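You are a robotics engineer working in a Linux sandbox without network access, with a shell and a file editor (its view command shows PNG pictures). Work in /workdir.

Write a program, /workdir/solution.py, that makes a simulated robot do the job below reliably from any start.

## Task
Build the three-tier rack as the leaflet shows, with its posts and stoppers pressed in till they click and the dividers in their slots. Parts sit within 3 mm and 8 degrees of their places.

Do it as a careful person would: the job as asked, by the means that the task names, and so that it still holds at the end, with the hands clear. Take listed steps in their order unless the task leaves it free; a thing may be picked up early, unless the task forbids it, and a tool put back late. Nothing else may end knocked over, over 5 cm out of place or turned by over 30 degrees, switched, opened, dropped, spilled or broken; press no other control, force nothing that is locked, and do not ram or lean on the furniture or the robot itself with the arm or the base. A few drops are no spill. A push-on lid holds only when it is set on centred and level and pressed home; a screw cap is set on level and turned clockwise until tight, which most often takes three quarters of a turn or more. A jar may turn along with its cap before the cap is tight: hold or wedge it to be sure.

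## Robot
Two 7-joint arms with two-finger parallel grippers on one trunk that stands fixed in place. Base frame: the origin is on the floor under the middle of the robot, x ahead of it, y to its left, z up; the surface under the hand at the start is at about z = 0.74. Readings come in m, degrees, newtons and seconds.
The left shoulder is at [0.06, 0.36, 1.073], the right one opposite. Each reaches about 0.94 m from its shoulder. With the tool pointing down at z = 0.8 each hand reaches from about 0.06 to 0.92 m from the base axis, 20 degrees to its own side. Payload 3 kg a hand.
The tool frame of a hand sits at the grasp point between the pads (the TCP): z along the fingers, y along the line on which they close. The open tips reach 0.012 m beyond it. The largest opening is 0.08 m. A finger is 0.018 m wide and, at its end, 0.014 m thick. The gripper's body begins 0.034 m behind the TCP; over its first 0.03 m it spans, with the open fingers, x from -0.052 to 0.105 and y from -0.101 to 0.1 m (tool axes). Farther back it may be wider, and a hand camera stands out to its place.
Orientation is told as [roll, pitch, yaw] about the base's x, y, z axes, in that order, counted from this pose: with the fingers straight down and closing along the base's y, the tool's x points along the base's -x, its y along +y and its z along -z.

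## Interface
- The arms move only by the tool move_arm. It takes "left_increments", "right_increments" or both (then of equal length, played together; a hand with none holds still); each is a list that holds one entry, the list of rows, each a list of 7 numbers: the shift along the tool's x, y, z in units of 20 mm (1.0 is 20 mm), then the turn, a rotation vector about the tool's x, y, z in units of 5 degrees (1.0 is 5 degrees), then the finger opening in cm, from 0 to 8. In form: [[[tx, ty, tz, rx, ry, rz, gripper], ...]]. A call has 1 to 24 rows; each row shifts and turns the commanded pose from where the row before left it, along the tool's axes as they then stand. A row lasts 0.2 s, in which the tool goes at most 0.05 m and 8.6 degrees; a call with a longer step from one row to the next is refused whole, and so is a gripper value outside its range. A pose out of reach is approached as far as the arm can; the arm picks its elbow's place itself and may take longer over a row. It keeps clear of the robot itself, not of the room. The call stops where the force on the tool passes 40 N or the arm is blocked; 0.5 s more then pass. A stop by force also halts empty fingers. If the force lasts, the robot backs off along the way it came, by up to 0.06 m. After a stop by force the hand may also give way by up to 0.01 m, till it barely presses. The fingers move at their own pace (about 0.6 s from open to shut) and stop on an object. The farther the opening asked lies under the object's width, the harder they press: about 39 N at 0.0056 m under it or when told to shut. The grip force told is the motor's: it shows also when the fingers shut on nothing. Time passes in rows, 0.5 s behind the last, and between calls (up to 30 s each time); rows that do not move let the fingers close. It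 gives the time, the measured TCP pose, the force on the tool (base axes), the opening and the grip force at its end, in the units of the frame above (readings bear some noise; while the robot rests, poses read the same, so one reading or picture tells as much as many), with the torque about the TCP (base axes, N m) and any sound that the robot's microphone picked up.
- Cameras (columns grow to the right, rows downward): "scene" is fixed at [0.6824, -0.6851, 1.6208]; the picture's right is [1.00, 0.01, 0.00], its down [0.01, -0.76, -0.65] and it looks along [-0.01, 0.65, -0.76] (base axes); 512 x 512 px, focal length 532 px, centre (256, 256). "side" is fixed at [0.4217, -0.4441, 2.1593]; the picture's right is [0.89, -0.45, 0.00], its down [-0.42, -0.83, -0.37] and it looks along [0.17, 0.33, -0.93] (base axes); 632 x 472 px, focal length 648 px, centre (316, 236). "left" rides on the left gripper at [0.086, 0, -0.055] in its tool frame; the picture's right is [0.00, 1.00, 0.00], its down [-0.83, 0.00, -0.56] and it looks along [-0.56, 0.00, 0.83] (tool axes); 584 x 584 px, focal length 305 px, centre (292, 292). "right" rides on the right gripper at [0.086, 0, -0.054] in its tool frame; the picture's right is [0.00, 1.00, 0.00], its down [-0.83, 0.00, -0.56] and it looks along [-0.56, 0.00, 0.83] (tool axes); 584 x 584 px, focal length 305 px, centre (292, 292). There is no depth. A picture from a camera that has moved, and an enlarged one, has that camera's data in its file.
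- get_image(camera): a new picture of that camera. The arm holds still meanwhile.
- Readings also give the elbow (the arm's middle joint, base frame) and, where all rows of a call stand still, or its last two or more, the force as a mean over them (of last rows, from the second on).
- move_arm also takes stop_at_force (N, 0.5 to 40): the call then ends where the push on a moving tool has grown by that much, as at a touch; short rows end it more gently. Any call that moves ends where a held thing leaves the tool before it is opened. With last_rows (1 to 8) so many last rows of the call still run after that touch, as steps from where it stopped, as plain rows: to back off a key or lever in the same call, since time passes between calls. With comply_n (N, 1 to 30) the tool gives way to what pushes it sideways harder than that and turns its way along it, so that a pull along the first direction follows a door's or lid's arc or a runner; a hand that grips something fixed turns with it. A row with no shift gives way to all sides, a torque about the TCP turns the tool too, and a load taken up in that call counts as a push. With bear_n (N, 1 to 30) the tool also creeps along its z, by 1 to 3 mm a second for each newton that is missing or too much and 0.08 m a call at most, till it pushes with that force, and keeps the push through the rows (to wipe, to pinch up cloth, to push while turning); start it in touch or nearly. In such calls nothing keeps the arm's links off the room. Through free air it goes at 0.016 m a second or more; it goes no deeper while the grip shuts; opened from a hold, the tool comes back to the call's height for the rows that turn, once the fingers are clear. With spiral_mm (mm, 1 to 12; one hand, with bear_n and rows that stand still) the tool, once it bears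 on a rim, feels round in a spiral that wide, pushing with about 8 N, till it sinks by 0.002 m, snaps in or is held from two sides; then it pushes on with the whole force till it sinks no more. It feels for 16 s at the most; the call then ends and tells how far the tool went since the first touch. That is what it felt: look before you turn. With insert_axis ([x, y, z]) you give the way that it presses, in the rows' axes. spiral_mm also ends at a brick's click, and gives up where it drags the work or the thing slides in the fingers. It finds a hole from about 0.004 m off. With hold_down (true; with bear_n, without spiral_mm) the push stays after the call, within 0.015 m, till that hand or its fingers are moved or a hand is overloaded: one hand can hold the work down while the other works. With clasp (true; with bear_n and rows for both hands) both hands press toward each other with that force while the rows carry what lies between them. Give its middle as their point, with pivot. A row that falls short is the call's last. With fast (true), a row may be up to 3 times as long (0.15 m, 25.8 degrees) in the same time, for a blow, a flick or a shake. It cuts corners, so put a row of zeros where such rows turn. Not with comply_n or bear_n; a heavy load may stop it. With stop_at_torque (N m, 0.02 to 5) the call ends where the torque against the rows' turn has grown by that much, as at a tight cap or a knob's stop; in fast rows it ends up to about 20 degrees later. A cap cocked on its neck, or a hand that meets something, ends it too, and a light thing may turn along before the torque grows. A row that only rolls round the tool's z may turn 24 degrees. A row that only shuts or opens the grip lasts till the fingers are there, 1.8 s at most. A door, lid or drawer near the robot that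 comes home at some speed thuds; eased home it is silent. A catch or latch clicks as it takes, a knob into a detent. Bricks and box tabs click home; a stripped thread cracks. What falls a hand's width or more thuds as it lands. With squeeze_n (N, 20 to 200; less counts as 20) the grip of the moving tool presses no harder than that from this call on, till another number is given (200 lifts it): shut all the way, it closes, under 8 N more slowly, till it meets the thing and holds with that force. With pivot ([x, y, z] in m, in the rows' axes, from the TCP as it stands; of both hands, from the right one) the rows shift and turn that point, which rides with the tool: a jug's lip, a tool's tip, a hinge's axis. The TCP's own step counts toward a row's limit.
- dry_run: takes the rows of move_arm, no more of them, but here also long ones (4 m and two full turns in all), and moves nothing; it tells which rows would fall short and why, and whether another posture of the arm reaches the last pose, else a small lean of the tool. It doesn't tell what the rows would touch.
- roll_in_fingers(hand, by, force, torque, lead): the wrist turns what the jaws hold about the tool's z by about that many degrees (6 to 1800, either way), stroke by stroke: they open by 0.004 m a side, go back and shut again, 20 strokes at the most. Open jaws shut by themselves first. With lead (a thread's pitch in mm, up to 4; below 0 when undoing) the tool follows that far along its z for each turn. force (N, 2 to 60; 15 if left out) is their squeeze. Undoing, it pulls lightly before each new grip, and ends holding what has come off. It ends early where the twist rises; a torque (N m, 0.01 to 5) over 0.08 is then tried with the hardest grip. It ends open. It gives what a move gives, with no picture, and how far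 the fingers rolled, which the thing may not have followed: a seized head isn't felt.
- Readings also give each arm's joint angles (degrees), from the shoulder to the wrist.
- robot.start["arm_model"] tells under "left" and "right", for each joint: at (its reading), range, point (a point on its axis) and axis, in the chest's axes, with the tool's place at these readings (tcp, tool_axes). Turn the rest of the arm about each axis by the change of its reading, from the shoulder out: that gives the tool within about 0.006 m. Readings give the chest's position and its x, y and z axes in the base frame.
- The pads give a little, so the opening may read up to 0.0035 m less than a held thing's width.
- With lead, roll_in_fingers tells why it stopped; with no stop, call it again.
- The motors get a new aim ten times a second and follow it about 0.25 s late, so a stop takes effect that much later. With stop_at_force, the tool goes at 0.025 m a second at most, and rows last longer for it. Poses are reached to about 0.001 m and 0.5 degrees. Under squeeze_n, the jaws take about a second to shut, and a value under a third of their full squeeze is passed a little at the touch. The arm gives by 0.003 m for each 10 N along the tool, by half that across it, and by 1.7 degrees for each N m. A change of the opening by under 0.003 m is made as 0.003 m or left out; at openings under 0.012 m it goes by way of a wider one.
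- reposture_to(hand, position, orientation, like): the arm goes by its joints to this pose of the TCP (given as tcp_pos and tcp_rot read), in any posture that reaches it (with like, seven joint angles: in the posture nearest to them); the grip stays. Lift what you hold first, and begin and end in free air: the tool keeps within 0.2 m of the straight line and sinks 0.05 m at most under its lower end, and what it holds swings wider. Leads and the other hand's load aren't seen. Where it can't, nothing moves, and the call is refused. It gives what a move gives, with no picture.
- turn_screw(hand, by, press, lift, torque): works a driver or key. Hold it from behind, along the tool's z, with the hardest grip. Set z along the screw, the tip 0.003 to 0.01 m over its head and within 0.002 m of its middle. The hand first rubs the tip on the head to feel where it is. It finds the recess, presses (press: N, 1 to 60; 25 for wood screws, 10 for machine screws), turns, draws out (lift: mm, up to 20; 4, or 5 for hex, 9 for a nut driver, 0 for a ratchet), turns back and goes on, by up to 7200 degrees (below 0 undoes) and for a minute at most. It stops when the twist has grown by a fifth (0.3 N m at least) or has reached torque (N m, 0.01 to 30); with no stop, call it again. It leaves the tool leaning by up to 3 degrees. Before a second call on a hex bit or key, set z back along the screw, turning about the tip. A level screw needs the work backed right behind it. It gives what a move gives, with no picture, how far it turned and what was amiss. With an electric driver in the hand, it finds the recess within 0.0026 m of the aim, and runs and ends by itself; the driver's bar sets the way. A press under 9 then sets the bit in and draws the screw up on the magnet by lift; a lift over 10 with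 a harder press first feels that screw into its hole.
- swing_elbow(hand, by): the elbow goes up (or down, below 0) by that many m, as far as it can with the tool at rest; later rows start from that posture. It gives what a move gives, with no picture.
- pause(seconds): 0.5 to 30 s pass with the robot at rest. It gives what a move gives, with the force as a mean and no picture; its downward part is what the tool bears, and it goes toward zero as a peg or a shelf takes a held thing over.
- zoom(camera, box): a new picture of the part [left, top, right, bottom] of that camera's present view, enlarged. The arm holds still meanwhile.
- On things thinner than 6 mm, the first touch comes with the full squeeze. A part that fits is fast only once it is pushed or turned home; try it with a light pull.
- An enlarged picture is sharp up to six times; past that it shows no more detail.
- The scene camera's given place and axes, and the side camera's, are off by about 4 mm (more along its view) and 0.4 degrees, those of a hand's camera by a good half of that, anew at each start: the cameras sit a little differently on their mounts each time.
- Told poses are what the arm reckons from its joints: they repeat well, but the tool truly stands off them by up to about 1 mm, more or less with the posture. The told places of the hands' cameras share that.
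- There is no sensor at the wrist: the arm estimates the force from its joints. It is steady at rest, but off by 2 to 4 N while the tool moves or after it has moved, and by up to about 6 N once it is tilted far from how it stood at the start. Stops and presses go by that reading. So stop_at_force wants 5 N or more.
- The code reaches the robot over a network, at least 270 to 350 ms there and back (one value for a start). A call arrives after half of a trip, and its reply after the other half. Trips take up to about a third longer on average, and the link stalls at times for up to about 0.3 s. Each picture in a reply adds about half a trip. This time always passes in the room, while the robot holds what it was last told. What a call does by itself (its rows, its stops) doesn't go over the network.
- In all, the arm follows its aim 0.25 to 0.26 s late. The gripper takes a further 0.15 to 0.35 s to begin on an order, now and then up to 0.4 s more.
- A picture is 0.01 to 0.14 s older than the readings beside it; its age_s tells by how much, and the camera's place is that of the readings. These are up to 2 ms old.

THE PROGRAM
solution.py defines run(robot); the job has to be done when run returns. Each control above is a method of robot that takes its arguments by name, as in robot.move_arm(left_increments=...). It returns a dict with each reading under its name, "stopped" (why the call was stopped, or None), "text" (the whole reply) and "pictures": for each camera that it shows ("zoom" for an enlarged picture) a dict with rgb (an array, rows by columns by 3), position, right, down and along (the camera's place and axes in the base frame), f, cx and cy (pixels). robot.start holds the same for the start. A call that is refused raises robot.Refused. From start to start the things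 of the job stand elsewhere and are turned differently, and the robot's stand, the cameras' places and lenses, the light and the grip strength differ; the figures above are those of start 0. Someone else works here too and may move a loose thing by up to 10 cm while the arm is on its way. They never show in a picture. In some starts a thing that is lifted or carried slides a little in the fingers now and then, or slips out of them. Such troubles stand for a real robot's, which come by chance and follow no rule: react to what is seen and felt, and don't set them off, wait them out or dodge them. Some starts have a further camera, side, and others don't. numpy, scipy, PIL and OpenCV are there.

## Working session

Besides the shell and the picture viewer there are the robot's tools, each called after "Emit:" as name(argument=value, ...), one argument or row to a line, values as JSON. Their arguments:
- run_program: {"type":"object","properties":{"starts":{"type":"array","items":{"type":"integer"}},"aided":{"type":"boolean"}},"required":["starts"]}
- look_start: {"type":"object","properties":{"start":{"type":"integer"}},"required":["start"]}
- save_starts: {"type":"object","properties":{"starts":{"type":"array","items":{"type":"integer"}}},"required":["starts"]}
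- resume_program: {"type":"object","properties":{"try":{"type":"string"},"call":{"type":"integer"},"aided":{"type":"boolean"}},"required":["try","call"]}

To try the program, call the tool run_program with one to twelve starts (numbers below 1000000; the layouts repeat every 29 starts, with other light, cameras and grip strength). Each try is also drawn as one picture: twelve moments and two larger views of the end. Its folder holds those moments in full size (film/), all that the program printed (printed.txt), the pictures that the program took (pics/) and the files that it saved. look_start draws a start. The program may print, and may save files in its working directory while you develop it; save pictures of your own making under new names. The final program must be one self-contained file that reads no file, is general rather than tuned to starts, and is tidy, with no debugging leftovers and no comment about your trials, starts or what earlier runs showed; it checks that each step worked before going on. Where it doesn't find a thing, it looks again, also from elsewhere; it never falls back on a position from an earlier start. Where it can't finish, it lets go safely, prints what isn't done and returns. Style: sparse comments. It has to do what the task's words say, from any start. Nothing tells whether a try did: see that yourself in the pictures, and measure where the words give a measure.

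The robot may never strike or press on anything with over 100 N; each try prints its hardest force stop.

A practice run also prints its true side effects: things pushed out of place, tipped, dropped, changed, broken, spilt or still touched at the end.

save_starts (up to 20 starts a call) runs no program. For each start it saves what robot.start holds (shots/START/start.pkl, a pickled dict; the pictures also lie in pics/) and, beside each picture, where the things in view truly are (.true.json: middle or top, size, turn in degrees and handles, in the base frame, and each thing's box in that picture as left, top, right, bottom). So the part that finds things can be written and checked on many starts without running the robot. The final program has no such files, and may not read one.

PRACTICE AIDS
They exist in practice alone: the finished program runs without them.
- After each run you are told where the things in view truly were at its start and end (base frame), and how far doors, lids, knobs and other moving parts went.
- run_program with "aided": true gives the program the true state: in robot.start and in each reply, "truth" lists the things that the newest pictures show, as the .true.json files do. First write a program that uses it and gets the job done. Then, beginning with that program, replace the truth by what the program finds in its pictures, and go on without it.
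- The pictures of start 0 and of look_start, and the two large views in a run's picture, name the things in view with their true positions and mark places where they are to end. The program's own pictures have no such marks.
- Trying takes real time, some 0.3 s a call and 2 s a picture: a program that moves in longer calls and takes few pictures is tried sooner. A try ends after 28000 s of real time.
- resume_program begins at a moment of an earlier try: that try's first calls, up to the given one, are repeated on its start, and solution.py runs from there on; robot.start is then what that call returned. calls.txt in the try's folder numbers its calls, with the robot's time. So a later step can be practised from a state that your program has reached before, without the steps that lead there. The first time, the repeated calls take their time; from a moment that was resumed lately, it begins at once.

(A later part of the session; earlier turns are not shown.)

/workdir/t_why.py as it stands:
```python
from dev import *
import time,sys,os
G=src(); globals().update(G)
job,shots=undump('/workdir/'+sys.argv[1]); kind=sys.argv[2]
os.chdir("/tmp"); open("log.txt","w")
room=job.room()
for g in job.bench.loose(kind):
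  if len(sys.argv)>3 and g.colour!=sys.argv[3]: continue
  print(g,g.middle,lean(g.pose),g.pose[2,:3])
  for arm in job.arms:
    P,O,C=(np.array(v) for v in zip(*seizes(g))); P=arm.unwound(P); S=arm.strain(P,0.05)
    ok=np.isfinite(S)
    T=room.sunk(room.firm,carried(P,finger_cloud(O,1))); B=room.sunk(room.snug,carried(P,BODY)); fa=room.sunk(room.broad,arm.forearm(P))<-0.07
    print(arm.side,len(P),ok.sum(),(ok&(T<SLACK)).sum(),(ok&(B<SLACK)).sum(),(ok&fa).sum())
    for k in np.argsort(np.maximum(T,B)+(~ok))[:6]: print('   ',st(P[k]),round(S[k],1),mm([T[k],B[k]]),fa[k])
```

Emit:
run_program(
  starts=[146,148,150,152,154,156,157,158,159,160,162,165],
)

```text
start 146: the program ran to its end; ended at 1229 s after 561 calls; force stops 0; side effects: none; picture: runs/032_start146/film.png
truly, at the start (base frame, m): lavender rack tray middle [0.839, -0.089, 0.769], turned -91.0 degrees; pink rack tray middle [0.886, 0.22, 0.769], turned -76.0 degrees; teal rack tray middle [0.88, -0.355, 0.769], turned -91.0 degrees; yellow divider middle [0.718, -0.277, 0.769], turned -91.0 degrees; yellow divider middle [0.717, -0.329, 0.769], turned -91.0 degrees; yellow divider middle [0.716, -0.381, 0.769], turned -91.0 degrees; yellow divider middle [0.715, -0.433, 0.769], turned -91.0 degrees; white rack post middle [0.69, 0.269, 0.796], turned 179.0 degrees; white rack post middle [0.689, 0.217, 0.796], turned 179.0 degrees; white rack post middle [0.689, 0.165, 0.796], turned 179.0 degrees; white rack post middle [0.688, 0.113, 0.796], turned 179.0 degrees; white rack post middle [0.745, 0.268, 0.796], turned 179.0 degrees; white rack post middle [0.744, 0.216, 0.796], turned 179.0 degrees; white rack post middle [0.744, 0.164, 0.796], turned 179.0 degrees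; white rack post middle [0.743, 0.112, 0.796], turned 179.0 degrees; white corner stopper middle [0.703, -0.208, 0.76], turned 41.0 degrees
truly, at the end (base frame, m): lavender rack tray middle [0.8, -0.029, 0.769], turned -91.0 degrees; pink rack tray middle [0.8, -0.029, 0.874], turned -91.0 degrees; teal rack tray middle [0.801, -0.029, 0.979], turned -91.0 degrees; yellow divider middle [0.799, -0.059, 0.773], turned -91.0 degrees; yellow divider middle [0.8, 0.002, 0.773], turned -91.0 degrees; yellow divider middle [0.8, -0.06, 0.983], turned -91.0 degrees; yellow divider middle [0.801, 0.002, 0.983], turned 89.0 degrees; white rack post middle [0.871, 0.069, 0.821], turned -152.0 degrees; white rack post middle [0.871, 0.069, 0.926], turned 133.0 degrees; white rack post middle [0.867, -0.129, 0.926], turned -167.0 degrees; white rack post middle [0.729, -0.126, 0.821], turned 176.0 degrees; white rack post middle [0.733, 0.072, 0.821], turned 178.0 degrees; white rack post middle [0.729, -0.127, 0.926], turned 178.0 degrees; white rack post middle [0.733, 0.071, 0.926], turned 177.0 degrees; white rack post middle [0.867, -0.129, 0.821], turned 178.0 degrees; white corner stopper middle [0.868, -0.129, 1.002], turned -108.0 degrees
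Trying again, as the white stopper slipped out.
The rack is built.

start 148: the program ran to its end; ended at 1165 s after 533 calls; force stops 0; side effects: none; picture: runs/032_start148/film.png
truly, at the start (base frame, m): lavender rack tray middle [0.753, -0.121, 0.769], turned 81.0 degrees; pink rack tray middle [0.769, 0.137, 0.769], turned -90.0 degrees; teal rack tray middle [0.773, -0.393, 0.769], turned -90.0 degrees; yellow divider middle [0.61, -0.317, 0.769], turned -90.0 degrees; yellow divider middle [0.61, -0.369, 0.769], turned -90.0 degrees; yellow divider middle [0.61, -0.421, 0.769], turned -90.0 degrees; yellow divider middle [0.609, -0.473, 0.769], turned -90.0 degrees; white rack post middle [0.576, 0.229, 0.796], turned 180.0 degrees; white rack post middle [0.576, 0.177, 0.796], turned 180.0 degrees; white rack post middle [0.576, 0.125, 0.796], turned 180.0 degrees; white rack post middle [0.575, 0.073, 0.796], turned 180.0 degrees; white rack post middle [0.631, 0.228, 0.796], turned 180.0 degrees; white rack post middle [0.631, 0.176, 0.796], turned 180.0 degrees; white rack post middle [0.631, 0.124, 0.796], turned 180.0 degrees; white rack post middle [0.63, 0.072, 0.796], turned 180.0 degrees; white corner stopper middle [0.583, -0.005, 0.76], turned 146.0 degrees
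truly, at the end (base frame, m): lavender rack tray middle [0.752, -0.123, 0.769], turned 80.0 degrees; pink rack tray middle [0.752, -0.123, 0.874], turned -100.0 degrees; teal rack tray middle [0.753, -0.124, 0.979], turned -100.0 degrees; yellow divider middle [0.747, -0.154, 0.773], turned -100.0 degrees; yellow divider middle [0.757, -0.093, 0.773], turned -100.0 degrees; yellow divider middle [0.748, -0.154, 0.983], turned -100.0 degrees; yellow divider middle [0.758, -0.094, 0.983], turned -100.0 degrees; white rack post middle [0.701, -0.014, 0.926], turned -177.0 degrees; white rack post middle [0.667, -0.209, 0.926], turned -173.0 degrees; white rack post middle [0.668, -0.21, 0.821], turned -171.0 degrees; white rack post middle [0.804, -0.232, 0.821], turned 172.0 degrees; white rack post middle [0.7, -0.014, 0.821], turned -177.0 degrees; white rack post middle [0.837, -0.038, 0.926], turned 125.0 degrees; white rack post middle [0.803, -0.233, 0.926], turned 109.0 degrees; white rack post middle [0.837, -0.037, 0.821], turned 139.0 degrees; white corner stopper middle [0.702, -0.015, 1.002], turned 94.0 degrees
The rack is built.

start 150: the program ran to its end; ended at 2753 s after 1109 calls; force stops 0; side effects: none; picture: runs/032_start150/film.png
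truly, at the start (base frame, m): lavender rack tray middle [0.735, -0.071, 0.769], turned -90.0 degrees; pink rack tray middle [0.775, 0.193, 0.769], turned -90.0 degrees; teal rack tray middle [0.779, -0.337, 0.769], turned -90.0 degrees; yellow divider middle [0.616, -0.261, 0.769], turned -90.0 degrees; yellow divider middle [0.616, -0.313, 0.769], turned -90.0 degrees; yellow divider middle [0.616, -0.365, 0.769], turned -90.0 degrees; yellow divider middle [0.615, -0.417, 0.769], turned -90.0 degrees; white rack post middle [0.582, 0.284, 0.796], turned 180.0 degrees; white rack post middle [0.582, 0.232, 0.796], turned 180.0 degrees; white rack post middle [0.582, 0.18, 0.796], turned 180.0 degrees; white rack post middle [0.582, 0.128, 0.796], turned 180.0 degrees; white rack post middle [0.637, 0.284, 0.796], turned 180.0 degrees; white rack post middle [0.637, 0.232, 0.796], turned 180.0 degrees; white rack post middle [0.637, 0.18, 0.796], turned 180.0 degrees; white rack post middle [0.637, 0.128, 0.796], turned 180.0 degrees; white corner stopper middle [0.618, -0.026, 0.76], turned 73.0 degrees
truly, at the end (base frame, m): lavender rack tray middle [0.734, -0.072, 0.769], turned -91.0 degrees; pink rack tray middle [0.734, -0.071, 0.874], turned -91.0 degrees; teal rack tray middle [0.734, -0.071, 0.979], turned -91.0 degrees; yellow divider middle [0.734, -0.103, 0.773], turned -91.0 degrees; yellow divider middle [0.734, -0.04, 0.773], turned -91.0 degrees; yellow divider middle [0.734, -0.102, 0.983], turned -91.0 degrees; yellow divider middle [0.735, -0.04, 0.983], turned -91.0 degrees; white rack post middle [0.663, -0.169, 0.821], turned -165.0 degrees; white rack post middle [0.667, 0.029, 0.926], turned 145.0 degrees; white rack post middle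 [0.805, 0.026, 0.926], turned -135.0 degrees; white rack post middle [0.801, -0.172, 0.821], turned 177.0 degrees; white rack post middle [0.805, 0.026, 0.821], turned -153.0 degrees; white rack post middle [0.667, 0.029, 0.821], turned 180.0 degrees; white rack post middle [0.662, -0.169, 0.926], turned -162.0 degrees; white rack post middle [0.8, -0.172, 0.926], turned 180.0 degrees; white corner stopper middle [0.663, -0.169, 1.002], turned -105.0 degrees
Trying again, as the white post slipped out.
Trying again, as the white post slipped out.
Trying again, as the white stopper slipped out.
The rack is built.

start 152: the program ran to its end; ended at 1264 s after 567 calls; force stops 0; side effects: none; picture: runs/032_start152/film.png
truly, at the start (base frame, m): lavender rack tray middle [0.746, -0.048, 0.769], turned -93.0 degrees; pink rack tray middle [0.797, 0.214, 0.769], turned -93.0 degrees; teal rack tray middle [0.778, -0.315, 0.769], turned -93.0 degrees; yellow divider middle [0.619, -0.232, 0.769], turned -93.0 degrees; yellow divider middle [0.617, -0.284, 0.769], turned -93.0 degrees; yellow divider middle [0.614, -0.336, 0.769], turned -93.0 degrees; yellow divider middle [0.611, -0.388, 0.769], turned -93.0 degrees; white rack post middle [0.609, 0.314, 0.796], turned 177.0 degrees; white rack post middle [0.606, 0.262, 0.796], turned 177.0 degrees; white rack post middle [0.604, 0.21, 0.796], turned 177.0 degrees; white rack post middle [0.601, 0.158, 0.796], turned 177.0 degrees; white rack post middle [0.664, 0.311, 0.796], turned 177.0 degrees; white rack post middle [0.661, 0.259, 0.796], turned 177.0 degrees; white rack post middle [0.659, 0.207, 0.796], turned 177.0 degrees; white rack post middle [0.656, 0.155, 0.796],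 turned 177.0 degrees; white corner stopper middle [0.606, 0.104, 0.76], turned 27.0 degrees
truly, at the end (base frame, m): lavender rack tray middle [0.75, -0.048, 0.769], turned -93.0 degrees; pink rack tray middle [0.749, -0.048, 0.874], turned 87.0 degrees; teal rack tray middle [0.749, -0.048, 0.979], turned -93.0 degrees; yellow divider middle [0.748, -0.079, 0.773], turned -93.0 degrees; yellow divider middle [0.751, -0.016, 0.773], turned -93.0 degrees; yellow divider middle [0.748, -0.079, 0.983], turned -93.0 degrees; yellow divider middle [0.751, -0.017, 0.983], turned 87.0 degrees; white rack post middle [0.676, -0.143, 0.821], turned -169.0 degrees; white rack post middle [0.686, 0.055, 0.821], turned 173.0 degrees; white rack post middle [0.676, -0.143, 0.926], turned -169.0 degrees; white rack post middle [0.814, -0.15, 0.821], turned 173.0 degrees; white rack post middle [0.824, 0.048, 0.821], turned -171.0 degrees; white rack post middle [0.823, 0.048, 0.926], turned -80.0 degrees; white rack post middle [0.686, 0.055, 0.926], turned -170.0 degrees; white rack post middle [0.813, -0.15, 0.926], turned 158.0 degrees; white corner stopper middle [0.823, 0.048, 1.002], turned 77.0 degrees
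Trying again, as the white stopper slipped out.
Trying again, as the white post slipped out.
Trying again, as the pink tray slipped out.
The rack is built.

start 154: the program ran to its end; ended at 1753 s after 756 calls; force stops 0; side effects: none; picture: runs/032_start154/film.png
truly, at the start (base frame, m): lavender rack tray middle [0.745, 0.001, 0.769], turned -176.0 degrees; pink rack tray middle [0.782, 0.277, 0.769], turned -89.0 degrees; teal rack tray middle [0.795, -0.253, 0.769], turned -89.0 degrees; yellow divider middle [0.631, -0.18, 0.769], turned -89.0 degrees; yellow divider middle [0.632, -0.232, 0.769], turned -89.0 degrees; yellow divider middle [0.632, -0.284, 0.769], turned -89.0 degrees; yellow divider middle [0.633, -0.336, 0.769], turned -89.0 degrees; white rack post middle [0.588, 0.365, 0.796], turned -179.0 degrees; white rack post middle [0.589, 0.313, 0.796], turned -179.0 degrees; white rack post middle [0.589, 0.261, 0.796], turned -179.0 degrees; white rack post middle [0.59, 0.209, 0.796], turned -179.0 degrees; white rack post middle [0.643, 0.366, 0.796], turned -179.0 degrees; white rack post middle [0.644, 0.314, 0.796], turned -179.0 degrees; white rack post middle [0.644, 0.262, 0.796], turned -179.0 degrees; white rack post middle [0.645, 0.21, 0.796], turned -179.0 degrees; white corner stopper middle [0.628, 0.147, 0.76], turned -151.0 degrees
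truly, at the end (base frame, m): lavender rack tray middle [0.746, 0.0, 0.769], turned -176.0 degrees; pink rack tray middle [0.746, 0.0, 0.874], turned -176.0 degrees; teal rack tray middle [0.746, -0.001, 0.979], turned 4.0 degrees; yellow divider middle [0.776, 0.002, 0.773], turned -176.0 degrees; yellow divider middle [0.714, -0.002, 0.773], turned 4.0 degrees; yellow divider middle [0.778, 0.001, 0.983], turned -176.0 degrees; yellow divider middle [0.716, -0.003, 0.983], turned 4.0 degrees; white rack post middle [0.651, -0.075, 0.821], turned -176.0 degrees; white rack post middle [0.841, 0.075, 0.926], turned -70.0 degrees; white rack post middle [0.643, 0.062, 0.926], turned -179.0 degrees; white rack post middle [0.849, -0.062, 0.821], turned 124.0 degrees; white rack post middle [0.84, 0.075, 0.821], turned 62.0 degrees; white rack post middle [0.643, 0.063, 0.821], turned -176.0 degrees; white rack post middle [0.652, -0.075, 0.926], turned -176.0 degrees; white rack post middle [0.849, -0.063, 0.926], turned -52.0 degrees; white corner stopper middle [0.85, -0.063, 1.002], turned 60.0 degrees
Trying again, as the white post slipped out.
Trying again, as the yellow divider slipped out.
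Trying again, as the white stopper slipped out.
The rack is built.

start 156: the program ran to its end; ended at 1481 s after 637 calls; force stops 0; side effects: none; picture: runs/032_start156/film.png
truly, at the start (base frame, m): lavender rack tray middle [0.783, -0.067, 0.769], turned -91.0 degrees; pink rack tray middle [0.813, 0.199, 0.769], turned 90.0 degrees; teal rack tray middle [0.822, -0.333, 0.769], turned -91.0 degrees; yellow divider middle [0.661, -0.254, 0.769], turned -91.0 degrees; yellow divider middle [0.66, -0.306, 0.769], turned -91.0 degrees; yellow divider middle [0.658, -0.358, 0.769], turned -91.0 degrees; yellow divider middle [0.657, -0.41, 0.769], turned -91.0 degrees; white rack post middle [0.636, 0.291, 0.796], turned 179.0 degrees; white rack post middle [0.635, 0.239, 0.796], turned 179.0 degrees; white rack post middle [0.634, 0.187, 0.796], turned 179.0 degrees; white rack post middle [0.633, 0.135, 0.796], turned 179.0 degrees; white rack post middle [0.691, 0.29, 0.796], turned 179.0 degrees; white rack post middle [0.69, 0.238, 0.796], turned 179.0 degrees; white rack post middle [0.689, 0.186, 0.796], turned 179.0 degrees; white rack post middle [0.688, 0.134, 0.796], turned 179.0 degrees; white corner stopper middle [0.675, 0.069, 0.76], turned -178.0 degrees
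truly, at the end (base frame, m): lavender rack tray middle [0.784, -0.068, 0.769], turned -92.0 degrees; pink rack tray middle [0.784, -0.069, 0.874], turned 88.0 degrees; teal rack tray middle [0.784, -0.068, 0.979], turned -92.0 degrees; yellow divider middle [0.783, -0.099, 0.773], turned -92.0 degrees; yellow divider middle [0.785, -0.037, 0.773], turned -92.0 degrees; yellow divider middle [0.783, -0.099, 0.983], turned -92.0 degrees; yellow divider middle [0.785, -0.038, 0.983], turned 88.0 degrees; white rack post middle [0.856, 0.029, 0.821], turned -154.0 degrees; white rack post middle [0.856, 0.028, 0.926], turned 132.0 degrees; white rack post middle [0.85, -0.17, 0.926], turned 176.0 degrees; white rack post middle [0.713, -0.166, 0.821], turned 177.0 degrees; white rack post middle [0.718, 0.032, 0.821], turned 178.0 degrees; white rack post middle [0.712, -0.166, 0.926], turned -93.0 degrees; white rack post middle [0.718, 0.032, 0.926], turned 177.0 degrees; white rack post middle [0.85, -0.169, 0.821], turned 175.0 degrees; white corner stopper middle [0.707, -0.186, 0.76], turned -107.0 degrees
Trying again, as the white stopper slipped out.
Trying again, as the white stopper slipped out.
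Trying again, as no stopper can be brought to its place.
Trying again, as no stopper can be brought to its place.
Trying again, as no stopper can be brought to its place.
Trying again, as no stopper can be brought to its place.
Trying again, as no stopper can be brought to its place.
Trying again, as no stopper can be brought to its place.
Trying again, as no stopper can be brought to its place.
Trying again, as no stopper can be brought to its place.
The rack is not finished, as no stopper can be brought to its place. Still missing: a stopper on the teal tray.

start 157: the program ran to its end; ended at 1158 s after 508 calls; force stops 0; side effects: none; picture: runs/032_start157/film.png
truly, at the start (base frame, m): lavender rack tray middle [0.773, -0.015, 0.769], turned -80.0 degrees; pink rack tray middle [0.783, 0.265, 0.769], turned -90.0 degrees; teal rack tray middle [0.814, -0.357, 0.769], turned -177.0 degrees; yellow divider middle [0.627, -0.19, 0.769], turned -90.0 degrees; yellow divider middle [0.627, -0.242, 0.769], turned -90.0 degrees; yellow divider middle [0.627, -0.294, 0.769], turned -90.0 degrees; yellow divider middle [0.627, -0.346, 0.769], turned -90.0 degrees; white rack post middle [0.59, 0.355, 0.796], turned 180.0 degrees; white rack post middle [0.59, 0.303, 0.796], turned 180.0 degrees; white rack post middle [0.59, 0.251, 0.796], turned 180.0 degrees; white rack post middle [0.59, 0.199, 0.796], turned 180.0 degrees; white rack post middle [0.645, 0.355, 0.796], turned 180.0 degrees; white rack post middle [0.645, 0.303, 0.796], turned 180.0 degrees; white rack post middle [0.645, 0.251, 0.796], turned 180.0 degrees; white rack post middle [0.645, 0.199, 0.796], turned 180.0 degrees; white corner stopper middle [0.539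, 0.199, 0.751], turned 179.0 degrees
truly, at the end (base frame, m): lavender rack tray middle [0.775, -0.015, 0.769], turned -80.0 degrees; pink rack tray middle [0.775, -0.014, 0.874], turned -80.0 degrees; teal rack tray middle [0.775, -0.014, 0.979], turned -80.0 degrees; yellow divider middle [0.78, -0.045, 0.773], turned -80.0 degrees; yellow divider middle [0.769, 0.016, 0.773], turned 100.0 degrees; yellow divider middle [0.781, -0.043, 0.983], turned 100.0 degrees; yellow divider middle [0.769, 0.017, 0.983], turned 100.0 degrees; white rack post middle [0.825, 0.095, 0.821], turned -139.0 degrees; white rack post middle [0.689, 0.07, 0.821], turned 174.0 degrees; white rack post middle [0.69, 0.071, 0.926], turned 176.0 degrees; white rack post middle [0.86, -0.1, 0.821], turned 130.0 degrees; white rack post middle [0.724, -0.124, 0.821], turned -171.0 degrees; white rack post middle [0.725, -0.124, 0.926], turned 176.0 degrees; white rack post middle [0.825, 0.096, 0.926], turned -93.0 degrees; white rack post middle [0.861, -0.099, 0.926], turned 129.0 degrees; white corner stopper middle [0.825, 0.096, 1.002], turned 147.0 degrees
The rack is built.

start 158: the program ran to its end; ended at 1211 s after 558 calls; force stops 0; side effects: none; picture: runs/032_start158/film.png
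truly, at the start (base frame, m): lavender rack tray middle [0.805, -0.124, 0.769], turned -92.0 degrees; pink rack tray middle [0.788, 0.148, 0.769], turned -89.0 degrees; teal rack tray middle [0.801, -0.382, 0.769], turned -89.0 degrees; yellow divider middle [0.637, -0.309, 0.769], turned -89.0 degrees; yellow divider middle [0.638, -0.361, 0.769], turned -89.0 degrees; yellow divider middle [0.638, -0.413, 0.769], turned -89.0 degrees; yellow divider middle [0.639, -0.464, 0.769], turned -89.0 degrees; white rack post middle [0.594, 0.236, 0.796], turned -179.0 degrees; white rack post middle [0.595, 0.184, 0.796], turned -179.0 degrees; white rack post middle [0.595, 0.132, 0.796], turned -179.0 degrees; white rack post middle [0.596, 0.08, 0.796], turned -179.0 degrees; white rack post middle [0.649, 0.237, 0.796], turned -179.0 degrees; white rack post middle [0.65, 0.185, 0.796], turned -179.0 degrees; white rack post middle [0.65, 0.133, 0.796], turned -179.0 degrees; white rack post middle [0.651, 0.081, 0.796], turned -179.0 degrees; white corner stopper middle [0.61, 0.041, 0.76], turned -94.0 degrees
truly, at the end (base frame, m): lavender rack tray middle [0.725, -0.158, 0.769], turned -89.0 degrees; pink rack tray middle [0.725, -0.159, 0.874], turned -89.0 degrees; teal rack tray middle [0.725, -0.158, 0.979], turned -90.0 degrees; yellow divider middle [0.726, -0.19, 0.773], turned -89.0 degrees; yellow divider middle [0.725, -0.127, 0.773], turned -89.0 degrees; yellow divider middle [0.725, -0.189, 0.983], turned -90.0 degrees; yellow divider middle [0.725, -0.127, 0.983], turned -90.0 degrees; white rack post middle [0.793, -0.059, 0.926], turned 121.0 degrees; white rack post middle [0.657, -0.258, 0.926], turned -179.0 degrees; white rack post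 middle [0.793, -0.058, 0.821], turned 179.0 degrees; white rack post middle [0.796, -0.256, 0.821], turned 164.0 degrees; white rack post middle [0.655, -0.06, 0.821], turned -179.0 degrees; white rack post middle [0.655, -0.06, 0.926], turned -180.0 degrees; white rack post middle [0.795, -0.257, 0.926], turned -179.0 degrees; white rack post middle [0.658, -0.258, 0.821], turned -178.0 degrees; white corner stopper middle [0.793, -0.059, 1.002], turned 114.0 degrees
Trying again, as the white stopper slipped out.
Trying again, as the pink tray slipped out.
Trying again, as the teal tray slipped out.
The rack is built.

start 159: the program ran to its end; ended at 1081 s after 497 calls; force stops 0; side effects: none; picture: runs/032_start159/film.png
truly, at the start (base frame, m): lavender rack tray middle [0.768, -0.006, 0.769], turned -88.0 degrees; pink rack tray middle [0.802, 0.255, 0.769], turned 99.0 degrees; teal rack tray middle [0.788, -0.306, 0.769], turned -91.0 degrees; yellow divider middle [0.627, -0.229, 0.769], turned -91.0 degrees; yellow divider middle [0.626, -0.281, 0.769], turned -91.0 degrees; yellow divider middle [0.625, -0.333, 0.769], turned -91.0 degrees; yellow divider middle [0.624, -0.384, 0.769], turned -91.0 degrees; white rack post middle [0.599, 0.317, 0.796], turned 179.0 degrees; white rack post middle [0.598, 0.265, 0.796], turned 179.0 degrees; white rack post middle [0.597, 0.213, 0.796], turned 179.0 degrees; white rack post middle [0.596, 0.161, 0.796], turned 179.0 degrees; white rack post middle [0.654, 0.316, 0.796], turned 179.0 degrees; white rack post middle [0.653, 0.264, 0.796], turned 179.0 degrees; white rack post middle [0.652, 0.212, 0.796], turned 179.0 degrees; white rack post middle [0.651, 0.16,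 0.796], turned 179.0 degrees; white corner stopper middle [0.634, -0.191, 0.76], turned -100.0 degrees
truly, at the end (base frame, m): lavender rack tray middle [0.767, -0.007, 0.769], turned -88.0 degrees; pink rack tray middle [0.767, -0.007, 0.874], turned 92.0 degrees; teal rack tray middle [0.767, -0.007, 0.979], turned -88.0 degrees; yellow divider middle [0.768, -0.037, 0.773], turned -88.0 degrees; yellow divider middle [0.766, 0.024, 0.773], turned 92.0 degrees; yellow divider middle [0.768, -0.038, 0.983], turned 92.0 degrees; yellow divider middle [0.766, 0.023, 0.983], turned 92.0 degrees; white rack post middle [0.701, -0.108, 0.821], turned -163.0 degrees; white rack post middle [0.695, 0.09, 0.821], turned 177.0 degrees; white rack post middle [0.695, 0.09, 0.926], turned 169.0 degrees; white rack post middle [0.839, -0.103, 0.821], turned -178.0 degrees; white rack post middle [0.833, 0.095, 0.821], turned 58.0 degrees; white rack post middle [0.833, 0.094, 0.926], turned -152.0 degrees; white rack post middle [0.701, -0.108, 0.926], turned -118.0 degrees; white rack post middle [0.839, -0.104, 0.926], turned -164.0 degrees; white corner stopper middle [0.701, -0.108, 1.002], turned -67.0 degrees
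The rack is built.

start 160: the program ran to its end; ended at 1254 s after 569 calls; force stops 0; side effects: none; picture: runs/032_start160/film.png
truly, at the start (base frame, m): lavender rack tray middle [0.742, -0.076, 0.769], turned -95.0 degrees; pink rack tray middle [0.795, 0.204, 0.769], turned -91.0 degrees; teal rack tray middle [0.798, -0.343, 0.769], turned -91.0 degrees; yellow divider middle [0.637, -0.264, 0.769], turned -91.0 degrees; yellow divider middle [0.636, -0.316, 0.769], turned -91.0 degrees; yellow divider middle [0.635, -0.368, 0.769], turned -91.0 degrees; yellow divider middle [0.633, -0.42, 0.769], turned -91.0 degrees; white rack post middle [0.612, 0.281, 0.796], turned 179.0 degrees; white rack post middle [0.61, 0.229, 0.796], turned 179.0 degrees; white rack post middle [0.609, 0.177, 0.796], turned 179.0 degrees; white rack post middle [0.608, 0.125, 0.796], turned 179.0 degrees; white rack post middle [0.667, 0.28, 0.796], turned 179.0 degrees; white rack post middle [0.665, 0.228, 0.796], turned 179.0 degrees; white rack post middle [0.664, 0.176, 0.796], turned 179.0 degrees; white rack post middle [0.663, 0.124, 0.796], turned 179.0 degrees; white corner stopper middle [0.854, -0.114, 0.76], turned -77.0 degrees
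truly, at the end (base frame, m): lavender rack tray middle [0.743, -0.074, 0.769], turned -93.0 degrees; pink rack tray middle [0.743, -0.074, 0.874], turned -93.0 degrees; teal rack tray middle [0.744, -0.073, 0.979], turned -93.0 degrees; yellow divider middle [0.741, -0.105, 0.773], turned -93.0 degrees; yellow divider middle [0.745, -0.042, 0.773], turned -93.0 degrees; yellow divider middle [0.742, -0.104, 0.983], turned -93.0 degrees; yellow divider middle [0.745, -0.042, 0.983], turned -93.0 degrees; white rack post middle [0.817, 0.021, 0.821], turned 117.0 degrees; white rack post middle [0.817, 0.022, 0.926], turned -79.0 degrees; white rack post middle [0.669, -0.169, 0.926], turned -168.0 degrees; white rack post middle [0.806, -0.177, 0.821], turned 177.0 degrees; white rack post middle [0.668, -0.169, 0.821], turned -179.0 degrees; white rack post middle [0.68, 0.029, 0.821], turned 175.0 degrees; white rack post middle [0.68, 0.029, 0.926], turned 176.0 degrees; white rack post middle [0.807, -0.176, 0.926], turned 163.0 degrees; white corner stopper middle [0.68, 0.03, 1.002], turned 148.0 degrees
Trying again, as the white post slipped out.
Trying again, as the teal tray slipped out.
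The rack is built.

start 162: the program ran to its end; ended at 1248 s after 555 calls; force stops 1, the hardest at 41 N; side effects: none; picture: runs/032_start162/film.png
truly, at the start (base frame, m): lavender rack tray middle [0.703, -0.024, 0.769], turned -92.0 degrees; pink rack tray middle [0.851, 0.275, 0.769], turned 5.0 degrees; teal rack tray middle [0.843, -0.384, 0.769], turned 15.0 degrees; yellow divider middle [0.636, -0.243, 0.769], turned -89.0 degrees; yellow divider middle [0.636, -0.295, 0.769], turned -89.0 degrees; yellow divider middle [0.637, -0.347, 0.769], turned -89.0 degrees; yellow divider middle [0.637, -0.399, 0.769], turned -89.0 degrees; white rack post middle [0.593, 0.302, 0.796], turned -179.0 degrees; white rack post middle [0.594, 0.25, 0.796], turned -179.0 degrees; white rack post middle [0.594, 0.198, 0.796], turned -179.0 degrees; white rack post middle [0.595, 0.146, 0.796], turned -179.0 degrees; white rack post middle [0.648, 0.302, 0.796], turned -179.0 degrees; white rack post middle [0.649, 0.25, 0.796], turned -179.0 degrees; white rack post middle [0.649, 0.198, 0.796], turned -179.0 degrees; white rack post middle [0.65, 0.146, 0.796], turned -179.0 degrees; white corner stopper middle [0.859, 0.033, 0.76], turned 75.0 degrees
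truly, at the end (base frame, m): lavender rack tray middle [0.705, -0.026, 0.769], turned -94.0 degrees; pink rack tray middle [0.705, -0.026, 0.874], turned -94.0 degrees; teal rack tray middle [0.705, -0.026, 0.979], turned 86.0 degrees; yellow divider middle [0.703, -0.058, 0.773], turned -93.0 degrees; yellow divider middle [0.707, 0.004, 0.773], turned -94.0 degrees; yellow divider middle [0.703, -0.057, 0.983], turned -93.0 degrees; yellow divider middle [0.707, 0.005, 0.983], turned -94.0 degrees; white rack post middle [0.63, -0.121, 0.821], turned 172.0 degrees; white rack post middle [0.643, 0.077, 0.821], turned 175.0 degrees; white rack post middle [0.643, 0.077, 0.926], turned 177.0 degrees; white rack post middle [0.768, -0.129, 0.926], turned 162.0 degrees; white rack post middle [0.78, 0.068, 0.821], turned -169.0 degrees; white rack post middle [0.78, 0.069, 0.926], turned -170.0 degrees; white rack post middle [0.63, -0.12, 0.926], turned 176.0 degrees; white rack post middle [0.768, -0.129, 0.821], turned 177.0 degrees; white corner stopper middle [0.63, -0.12, 1.002], turned -127.0 degrees
Trying again, as the white post slipped out.
Trying again, as the white stopper slipped out.
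The rack is built.

start 165: the program ran to its end; ended at 1261 s after 561 calls; force stops 0; side effects: none; picture: runs/032_start165/film.png
truly, at the start (base frame, m): lavender rack tray middle [0.803, 0.065, 0.769], turned -89.0 degrees; pink rack tray middle [0.898, 0.376, 0.769], turned 178.0 degrees; teal rack tray middle [0.854, -0.199, 0.769], turned -89.0 degrees; yellow divider middle [0.689, -0.127, 0.769], turned -89.0 degrees; yellow divider middle [0.691, -0.179, 0.769], turned -89.0 degrees; yellow divider middle [0.692, -0.231, 0.769], turned -89.0 degrees; yellow divider middle [0.693, -0.283, 0.769], turned -89.0 degrees; white rack post middle [0.641, 0.417, 0.796], turned -179.0 degrees; white rack post middle [0.642, 0.365, 0.796], turned -179.0 degrees; white rack post middle [0.643, 0.313, 0.796], turned -179.0 degrees; white rack post middle [0.644, 0.261, 0.796], turned -179.0 degrees; white rack post middle [0.696, 0.418, 0.796], turned -179.0 degrees; white rack post middle [0.697, 0.366, 0.796], turned -179.0 degrees; white rack post middle [0.698, 0.314, 0.796], turned -179.0 degrees; white rack post middle [0.699, 0.262, 0.796], turned -179.0 degrees; white corner stopper middle [0.649, 0.215, 0.76], turned -105.0 degrees
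truly, at the end (base frame, m): lavender rack tray middle [0.778, 0.019, 0.769], turned -87.0 degrees; pink rack tray middle [0.778, 0.018, 0.874], turned 93.0 degrees; teal rack tray middle [0.778, 0.018, 0.979], turned -87.0 degrees; yellow divider middle [0.779, -0.012, 0.773], turned -87.0 degrees; yellow divider middle [0.777, 0.05, 0.773], turned -87.0 degrees; yellow divider middle [0.78, -0.014, 0.983], turned 92.0 degrees; yellow divider middle [0.777, 0.048, 0.983], turned 93.0 degrees; white rack post middle [0.714, -0.083, 0.821], turned -177.0 degrees; white rack post middle [0.705, 0.115, 0.821], turned 175.0 degrees; white rack post middle [0.705, 0.114, 0.926], turned -162.0 degrees; white rack post middle [0.852, -0.077, 0.821], turned 170.0 degrees; white rack post middle [0.843, 0.121, 0.821], turned -173.0 degrees; white rack post middle [0.852, -0.077, 0.926], turned -161.0 degrees; white rack post middle [0.843, 0.12, 0.926], turned -148.0 degrees; white rack post middle [0.714, -0.084, 0.926], turned -176.0 degrees; white corner stopper middle [0.852, -0.078, 1.002], turned -109.0 degrees
Trying again, as the white post slipped out.
Trying again, as the white stopper slipped out.
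Trying again, as the white stopper slipped out.
The rack is built.
```

```bash
cd /workdir/runs; grep -l leant 032*/log.txt; grep -c SPOIL 032*/log.txt | tr '\n' ' '; echo; echo == 156; grep -v '^      t' 032_start156/log.txt | grep -A22 'SPOIL' | grep -v -E 'picture|stray' | cut -c1-170 | tail -22; cd ..; python3 t_why.py $(ls runs/032_start156/trouble*.pkl | tail -1) stopper; cd runs; echo == 162; grep -B6 -A3 -E 'passed|over 40|41 N' 032_start162/log.txt | cut -c1-330 | head -30
```

```text
032_start146/log.txt:1 032_start148/log.txt:0 032_start150/log.txt:3 032_start152/log.txt:3 032_start154/log.txt:2 032_start156/log.txt:2 032_start157/log.txt:0 032_start158/log.txt:3 032_start159/log.txt:1 032_start160/log.txt:2 032_start162/log.txt:1 032_start165/log.txt:3 
== 156
work free white stopper 20 [(5.9, [29.0, -7.8]), (8.5, [26.0, -15.0]), (9.4, [14.1, -14.1]), (9.5, [10.0, -17.3]), (9.5, [17.3, -10.0]), (9.5, [5.2, -19.3]), (9.6, [21.2,
   drag right (0.7625 -0.1266 1.0013 0.0 0.0 -22.0) [29.0, -7.8, 0.0]
search [ 0.7828 -0.1307] {'tray': 0, 'post': 0, 'divider': 0, 'stopper': 1}
   rack moved [-0.1, -0.5, 0.0, -0.0, 0.0, 0.0]
--
SPOIL white stopper
TROUBLE the white stopper slipped out 
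search [ 0.7313 -0.1612] {'tray': 0, 'post': 0, 'divider': 0, 'stopper': 1}
   rack moved [-0.1, -0.3, 0.0, 0.0, -0.0, 0.1]
   found white stopper [ 0.7018 -0.1847  0.7637] lean 85
STEP stopper teal [ 0.8506 -0.1703  0.9853]
work free white stopper 44 [(-13.8, [-67.6, -18.1]), (-13.7, [106.1, -106.1]), (-13.4, [-43.5, -11.6]), (-13.3, [77.8, -77.8]), (-13.1, [129.9, -75.0]), (-13.0, [-45.0, 0
work free white stopper 44 [(-13.8, [-67.6, -18.1]), (-13.7, [106.1, -106.1]), (-13.4, [-43.5, -11.6]), (-13.3, [77.8, -77.8]), (-13.1, [129.9, -75.0]), (-13.0, [-45.0, 0
TROUBLE no stopper can be brought to its place 
STEP stopper teal [ 0.8506 -0.1703  0.9853]
work free white stopper 44 [(-13.8, [-67.6, -18.1]), (-13.7, [106.1, -106.1]), (-13.4, [-43.5, -11.6]), (-13.3, [77.8, -77.8]), (-13.1, [129.9, -75.0]), (-13.0, [-45.0, 0
work free white stopper 44 [(-13.8, [-67.6, -18.1]), (-13.7, [106.1, -106.1]), (-13.4, [-43.5, -11.6]), (-13.3, [77.8, -77.8]), (-13.1, [129.9, -75.0]), (-13.0, [-45.0, 0
TROUBLE no stopper can be brought to its place 
   confirm lavender tray 0.88 moved [-0.5, -0.5, -0.1] lean 0 turn -0.4
   confirm white stopper 0.86 moved [-0.0, 0.3, -3.1] lean 89 turn -0.4
STEP stopper teal [ 0.8495 -0.1712  0.9853]
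work free white stopper 44 [(-14.1, [-67.6, -18.1]), (-14.0, [106.1, -106.1]), (-13.6, [77.8, -77.8]), (-13.5, [-43.5, -11.6]), (-13.4, [129.9, -75.0]), (-12.9, [-45.0, 0
white stopper [ 0.7019 -0.1845  0.7609] 86.20224976906844 [ 0.9978 -0.0023  0.0662]
left 1584 256 0 0 256
    (0.7076 -0.1797 0.7665 88.0 0.0 30.0) 3.8 [223.3, 227.7] True
    (0.7076 -0.1797 0.7665 88.0 0.0 30.0) 3.8 [223.3, 227.7] True
    (0.7075 -0.1884 0.7659 -77.0 0.0 -22.0) 3.8 [224.6, 228.8] True
    (0.7076 -0.1797 0.7666 88.0 0.0 38.0) 2.7 [227.8, 231.4] True
    (0.7076 -0.1797 0.7666 88.0 0.0 38.0) 2.7 [227.8, 231.4] True
    (0.7074 -0.1847 0.7665 88.0 0.0 38.0) 3.1 [221.1, 231.5] True
right 1584 1022 223 0 486
    (0.7039 -0.1917 0.7665 58.0 0.0 -45.0) 1.5 [-2.6, 37.4] True
    (0.7039 -0.1917 0.7665 58.0 0.0 -45.0) 1.5 [-2.6, 37.4] True
    (0.7061 -0.1911 0.7664 73.0 0.0 -45.0) 0.8 [-2.5, 37.5] True
    (0.7061 -0.1911 0.7664 73.0 0.0 -45.0) 0.8 [-2.5, 37.5] True
    (0.7072 -0.1897 0.7663 88.0 0.0 -45.0) 0.7 [-2.5, 37.6] True
    (0.7072 -0.1897 0.7663 88.0 0.0 -45.0) 0.7 [-2.5, 37.6] True
== 162
      t721 l (0.6402 0.0759 0.9827 -60.0 -0.1 0.1) err [-0.3, -0.3, 0.3] [0.0, -0.1, 0.1] F [1.1, 1.2, 1.0] w 0.0325 q [26, 22, 1, 102, 0, 56, -34]   
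      t723 l (0.6403 0.0761 0.9499 -60.0 0.1 -0.3) err [-0.2, -0.1, 0.5] [0.0, 0.1, -0.3] F [-0.8, 1.2, -0.6] w 0.0325 q [25, 24, 1, 104, 0, 52, -34] {'stop_at_force': 10}  
      t725 l (0.6403 0.0761 0.9500 -60.0 0.1 -0.3) err [-0.1, -0.0, 0.4] [0.0, 0.1, -0.2] F [-0.8, 1.5, -0.6] w 0.0176 q [25, 24, 1, 104, 0, 52, -34]   
      t728 l (0.6405 0.0761 0.9499 -60.0 0.1 -0.3) err [0.1, -0.0, 13.8] [0.0, 0.0, -0.1] F [-0.2, 2.1, -0.3] w 0.0176 q [25, 24, 1, 104, 0, 52, -34] {'stop_at_force': 16} stopped in row 9 (left hand): the force on the tool changed by as much as was asked; the commanded pose now li 
      t731 l (0.6412 0.0758 0.9501 -59.9 0.2 -0.4) err [0.7, -0.3, 18.6] [0.1, 0.1, -0.1] F [0.2, 1.5, -0.1] w 0.0176 q [25, 24, 1, 104, 0, 52, -34] {'stop_at_force': 24} stopped in row 13 (left hand): the force on the tool changed by as much as was asked; the commanded pose now l 
      t735 l (0.6417 0.0757 0.9499 -59.8 0.3 -0.6) err [0.5, -0.1, 23.0] [0.1, 0.1, -0.2] F [0.1, 3.4, 2.5] w 0.0176 q [25, 24, 1, 104, 0, 51, -34] {'stop_at_force': 32} stopped in row 16 (left hand): the force on the tool changed by as much as was asked; the commanded pose now l 
      t740 l (0.6427 0.0752 0.9471 -59.7 0.4 -1.1) err [1.0, -0.5, 23.4] [0.1, 0.1, -0.5] F [-0.5, 0.3, -0.2] w 0.0176 q [25, 24, 1, 104, 0, 50, -34] {'stop_at_force': 37} stopped in row 20 (left hand): the force on the tool passed its limit at 41 N (the readings are from after the stops so far: 1, the hardest at 41 N
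   pressed in to -2.6 mm, clicked False
      t742 l (0.6429 0.0757 0.9490 -59.7 0.5 -1.0) err [0.2, 0.5, 1.9] [0.0, 0.1, 0.1] F [1.0, 1.7, -0.8] w 0.0316 q [25, 24, 1, 104, 0, 51, -33]   stops so far: 1, the hardest at 41 N
      t743 l (0.6423 0.0756 0.9936 -59.7 0.5 -1.0) err [-0.5, 0.2, 0.8] [0.0, 0.1, 0.1] F [1.1, 2.4, -0.7] w 0.0316 q [25, 21, 2, 102, 0, 56, -33]   stops so far: 1, the hardest at 41 N
STEP tray pink [ 0.7048 -0.0264  0.9591]
pick teal tray at [ 0.8428 -0.3842  0.7682] right cost 0.84 (0.8270 -0.3247 0.7782 14.9 0.0 0.1)
      t747 r (0.8260 -0.3248 0.8375 14.8 0.0 0.3) err [-1.0, -0.1, -0.7] [-0.1, -0.0, 0.2] F [-0.5, 0.7, -0.6] w 0.0501 q [9, 57, -10, 65, 10, 59, -16]   stops so far: 1, the hardest at 41 N
   confirm teal tray 0.97 moved [-0.2, 0.7, 0.5] lean 0 turn -0.1
   picture v034_at_tray
   grip (0.8269 -0.3240 0.7788 14.8 0.0 0.1) 0.022 cost 0.87
      t749 r (0.8261 -0.3247 0.8347 14.9 0.0 0.2) err [-0.6, 0.0, -0.3] [0.1, -0.0, 0.0] F [-0.4, 1.6, 0.5] w 0.0221 q [9, 58, -10, 65, 10, 59, -16]   stops so far: 1, the hardest at 41 N
      t750 r (0.8266 -0.3238 0.8355 14.9 0.0 0.3) err [-0.3, 0.2, -0.3] [0.1, -0.0, 0.2] F [-0.3, 0.8, 0.2] w 0.0221 q [9, 58, -10, 64, 10, 59, -16]   stops so far: 1, the hardest at 41 N
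      t752 r (0.8266 -0.3238 0.8270 14.9 0.0 0.2) err [-0.3, 0.2, 0.2] [0.1, -0.0, 0.1] F [0.2, 0.3, 3.4] w 0.0221 q [9, 58, -10, 64, 10, 58, -16]   stops so far: 1, the hardest at 41 N
      t755 r (0.8271 -0.3238 0.7790 14.9 0.0 0.2) err [0.2, 0.2, 0.2] [0.1, -0.0, 0.1] F [-0.4, -0.5, 1.6] w 0.0221 q [8, 64, -9, 62, 10, 55, -16] {'stop_at_force': 10}  stops so far: 1, the hardest at 41 N
      t756 r (0.8268 -0.3240 0.7786 14.8 0.2 -0.1) err [-0.2, -0.1, -0.3] [-0.0, 0.2, -0.2] F [0.1, -0.7, 1.9] w 0.0031 q [8, 64, -9, 62, 10, 55, -16]   stops so far: 1, the hardest at 41 N
      t758 r (0.8267 -0.3240 0.8088 14.8 0.4 -0.1) err [-0.2, -0.0, 0.0] [-0.0, 0.3, -0.1] F [-1.2, -0.7, -0.3] w 0.0031 q [8, 60, -9, 64, 10, 57, -16]   stops so far: 1, the hardest at 41 N
   aim (0.6434 -0.0233 0.9889 87.0 -0.0 -0.0) 0.3
      t762 l (0.6004 0.5698 1.1108 -0.2 0.0 0.1) err [0.4, -0.2, 0.8] [-0.2, 0.0, 0.1] F [0.6, 0.6, 0.5] w 0.0316 q [-1, 4, -21, 108, 2, 68, -23]   stops so far: 1, the hardest at 41 N
      t764 l (0.6002 0.5693 1.1103 -0.2 0.1 0.1) err [0.1, -0.6, 0.0] [-0.1, 0.1, 0.1] F [-0.5, 1.0, -0.8] w 0.0316 q [-14, 4, -7, 108, 0, 68, -22] elbow  stops so far: 1, the hardest at 41 N
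      t768 r (0.6435 -0.0231 1.0198 86.8 0.2 0.2) err [0.1, 0.2, -1.1] [-0.2, 0.2, 0.2] F [-1.7, -0.4, 0.0] w 0.0031 q [26, 25, 5, 92, -3, 64, -55]   stops so far: 1, the hardest at 41 N
   watch 182 cost 3.89 (0.6051 0.1439 1.1058 -60.0 0.0 -36.0)
      t772 l (0.6052 0.1436 1.1049 -60.0 0.0 -36.0) err [0.1, -0.3, -0.9] [0.0, 0.0, 0.0] F [2.8, 3.3, 1.1] w 0.0801 q [6, -5, 12, 128, 43, 37, -72]   stops so far: 1, the hardest at 41 N
   inspect [('teal tray', 415, 0.94), ('pink tray', 280, 0.93)] held [-0.5, 0.1, -0.3, -0.5, 0.1, 0.1] tier [0.1, 0.8, 0.0, -0.0, 0.0, -0.3] drift [-0.5, -0.1, 0.1, -0.0, -0.0, 0.0] [-0.3, -0.3, -0.0, -0.0, -0.0, 0.0]
   picture v035_insp_tray
```

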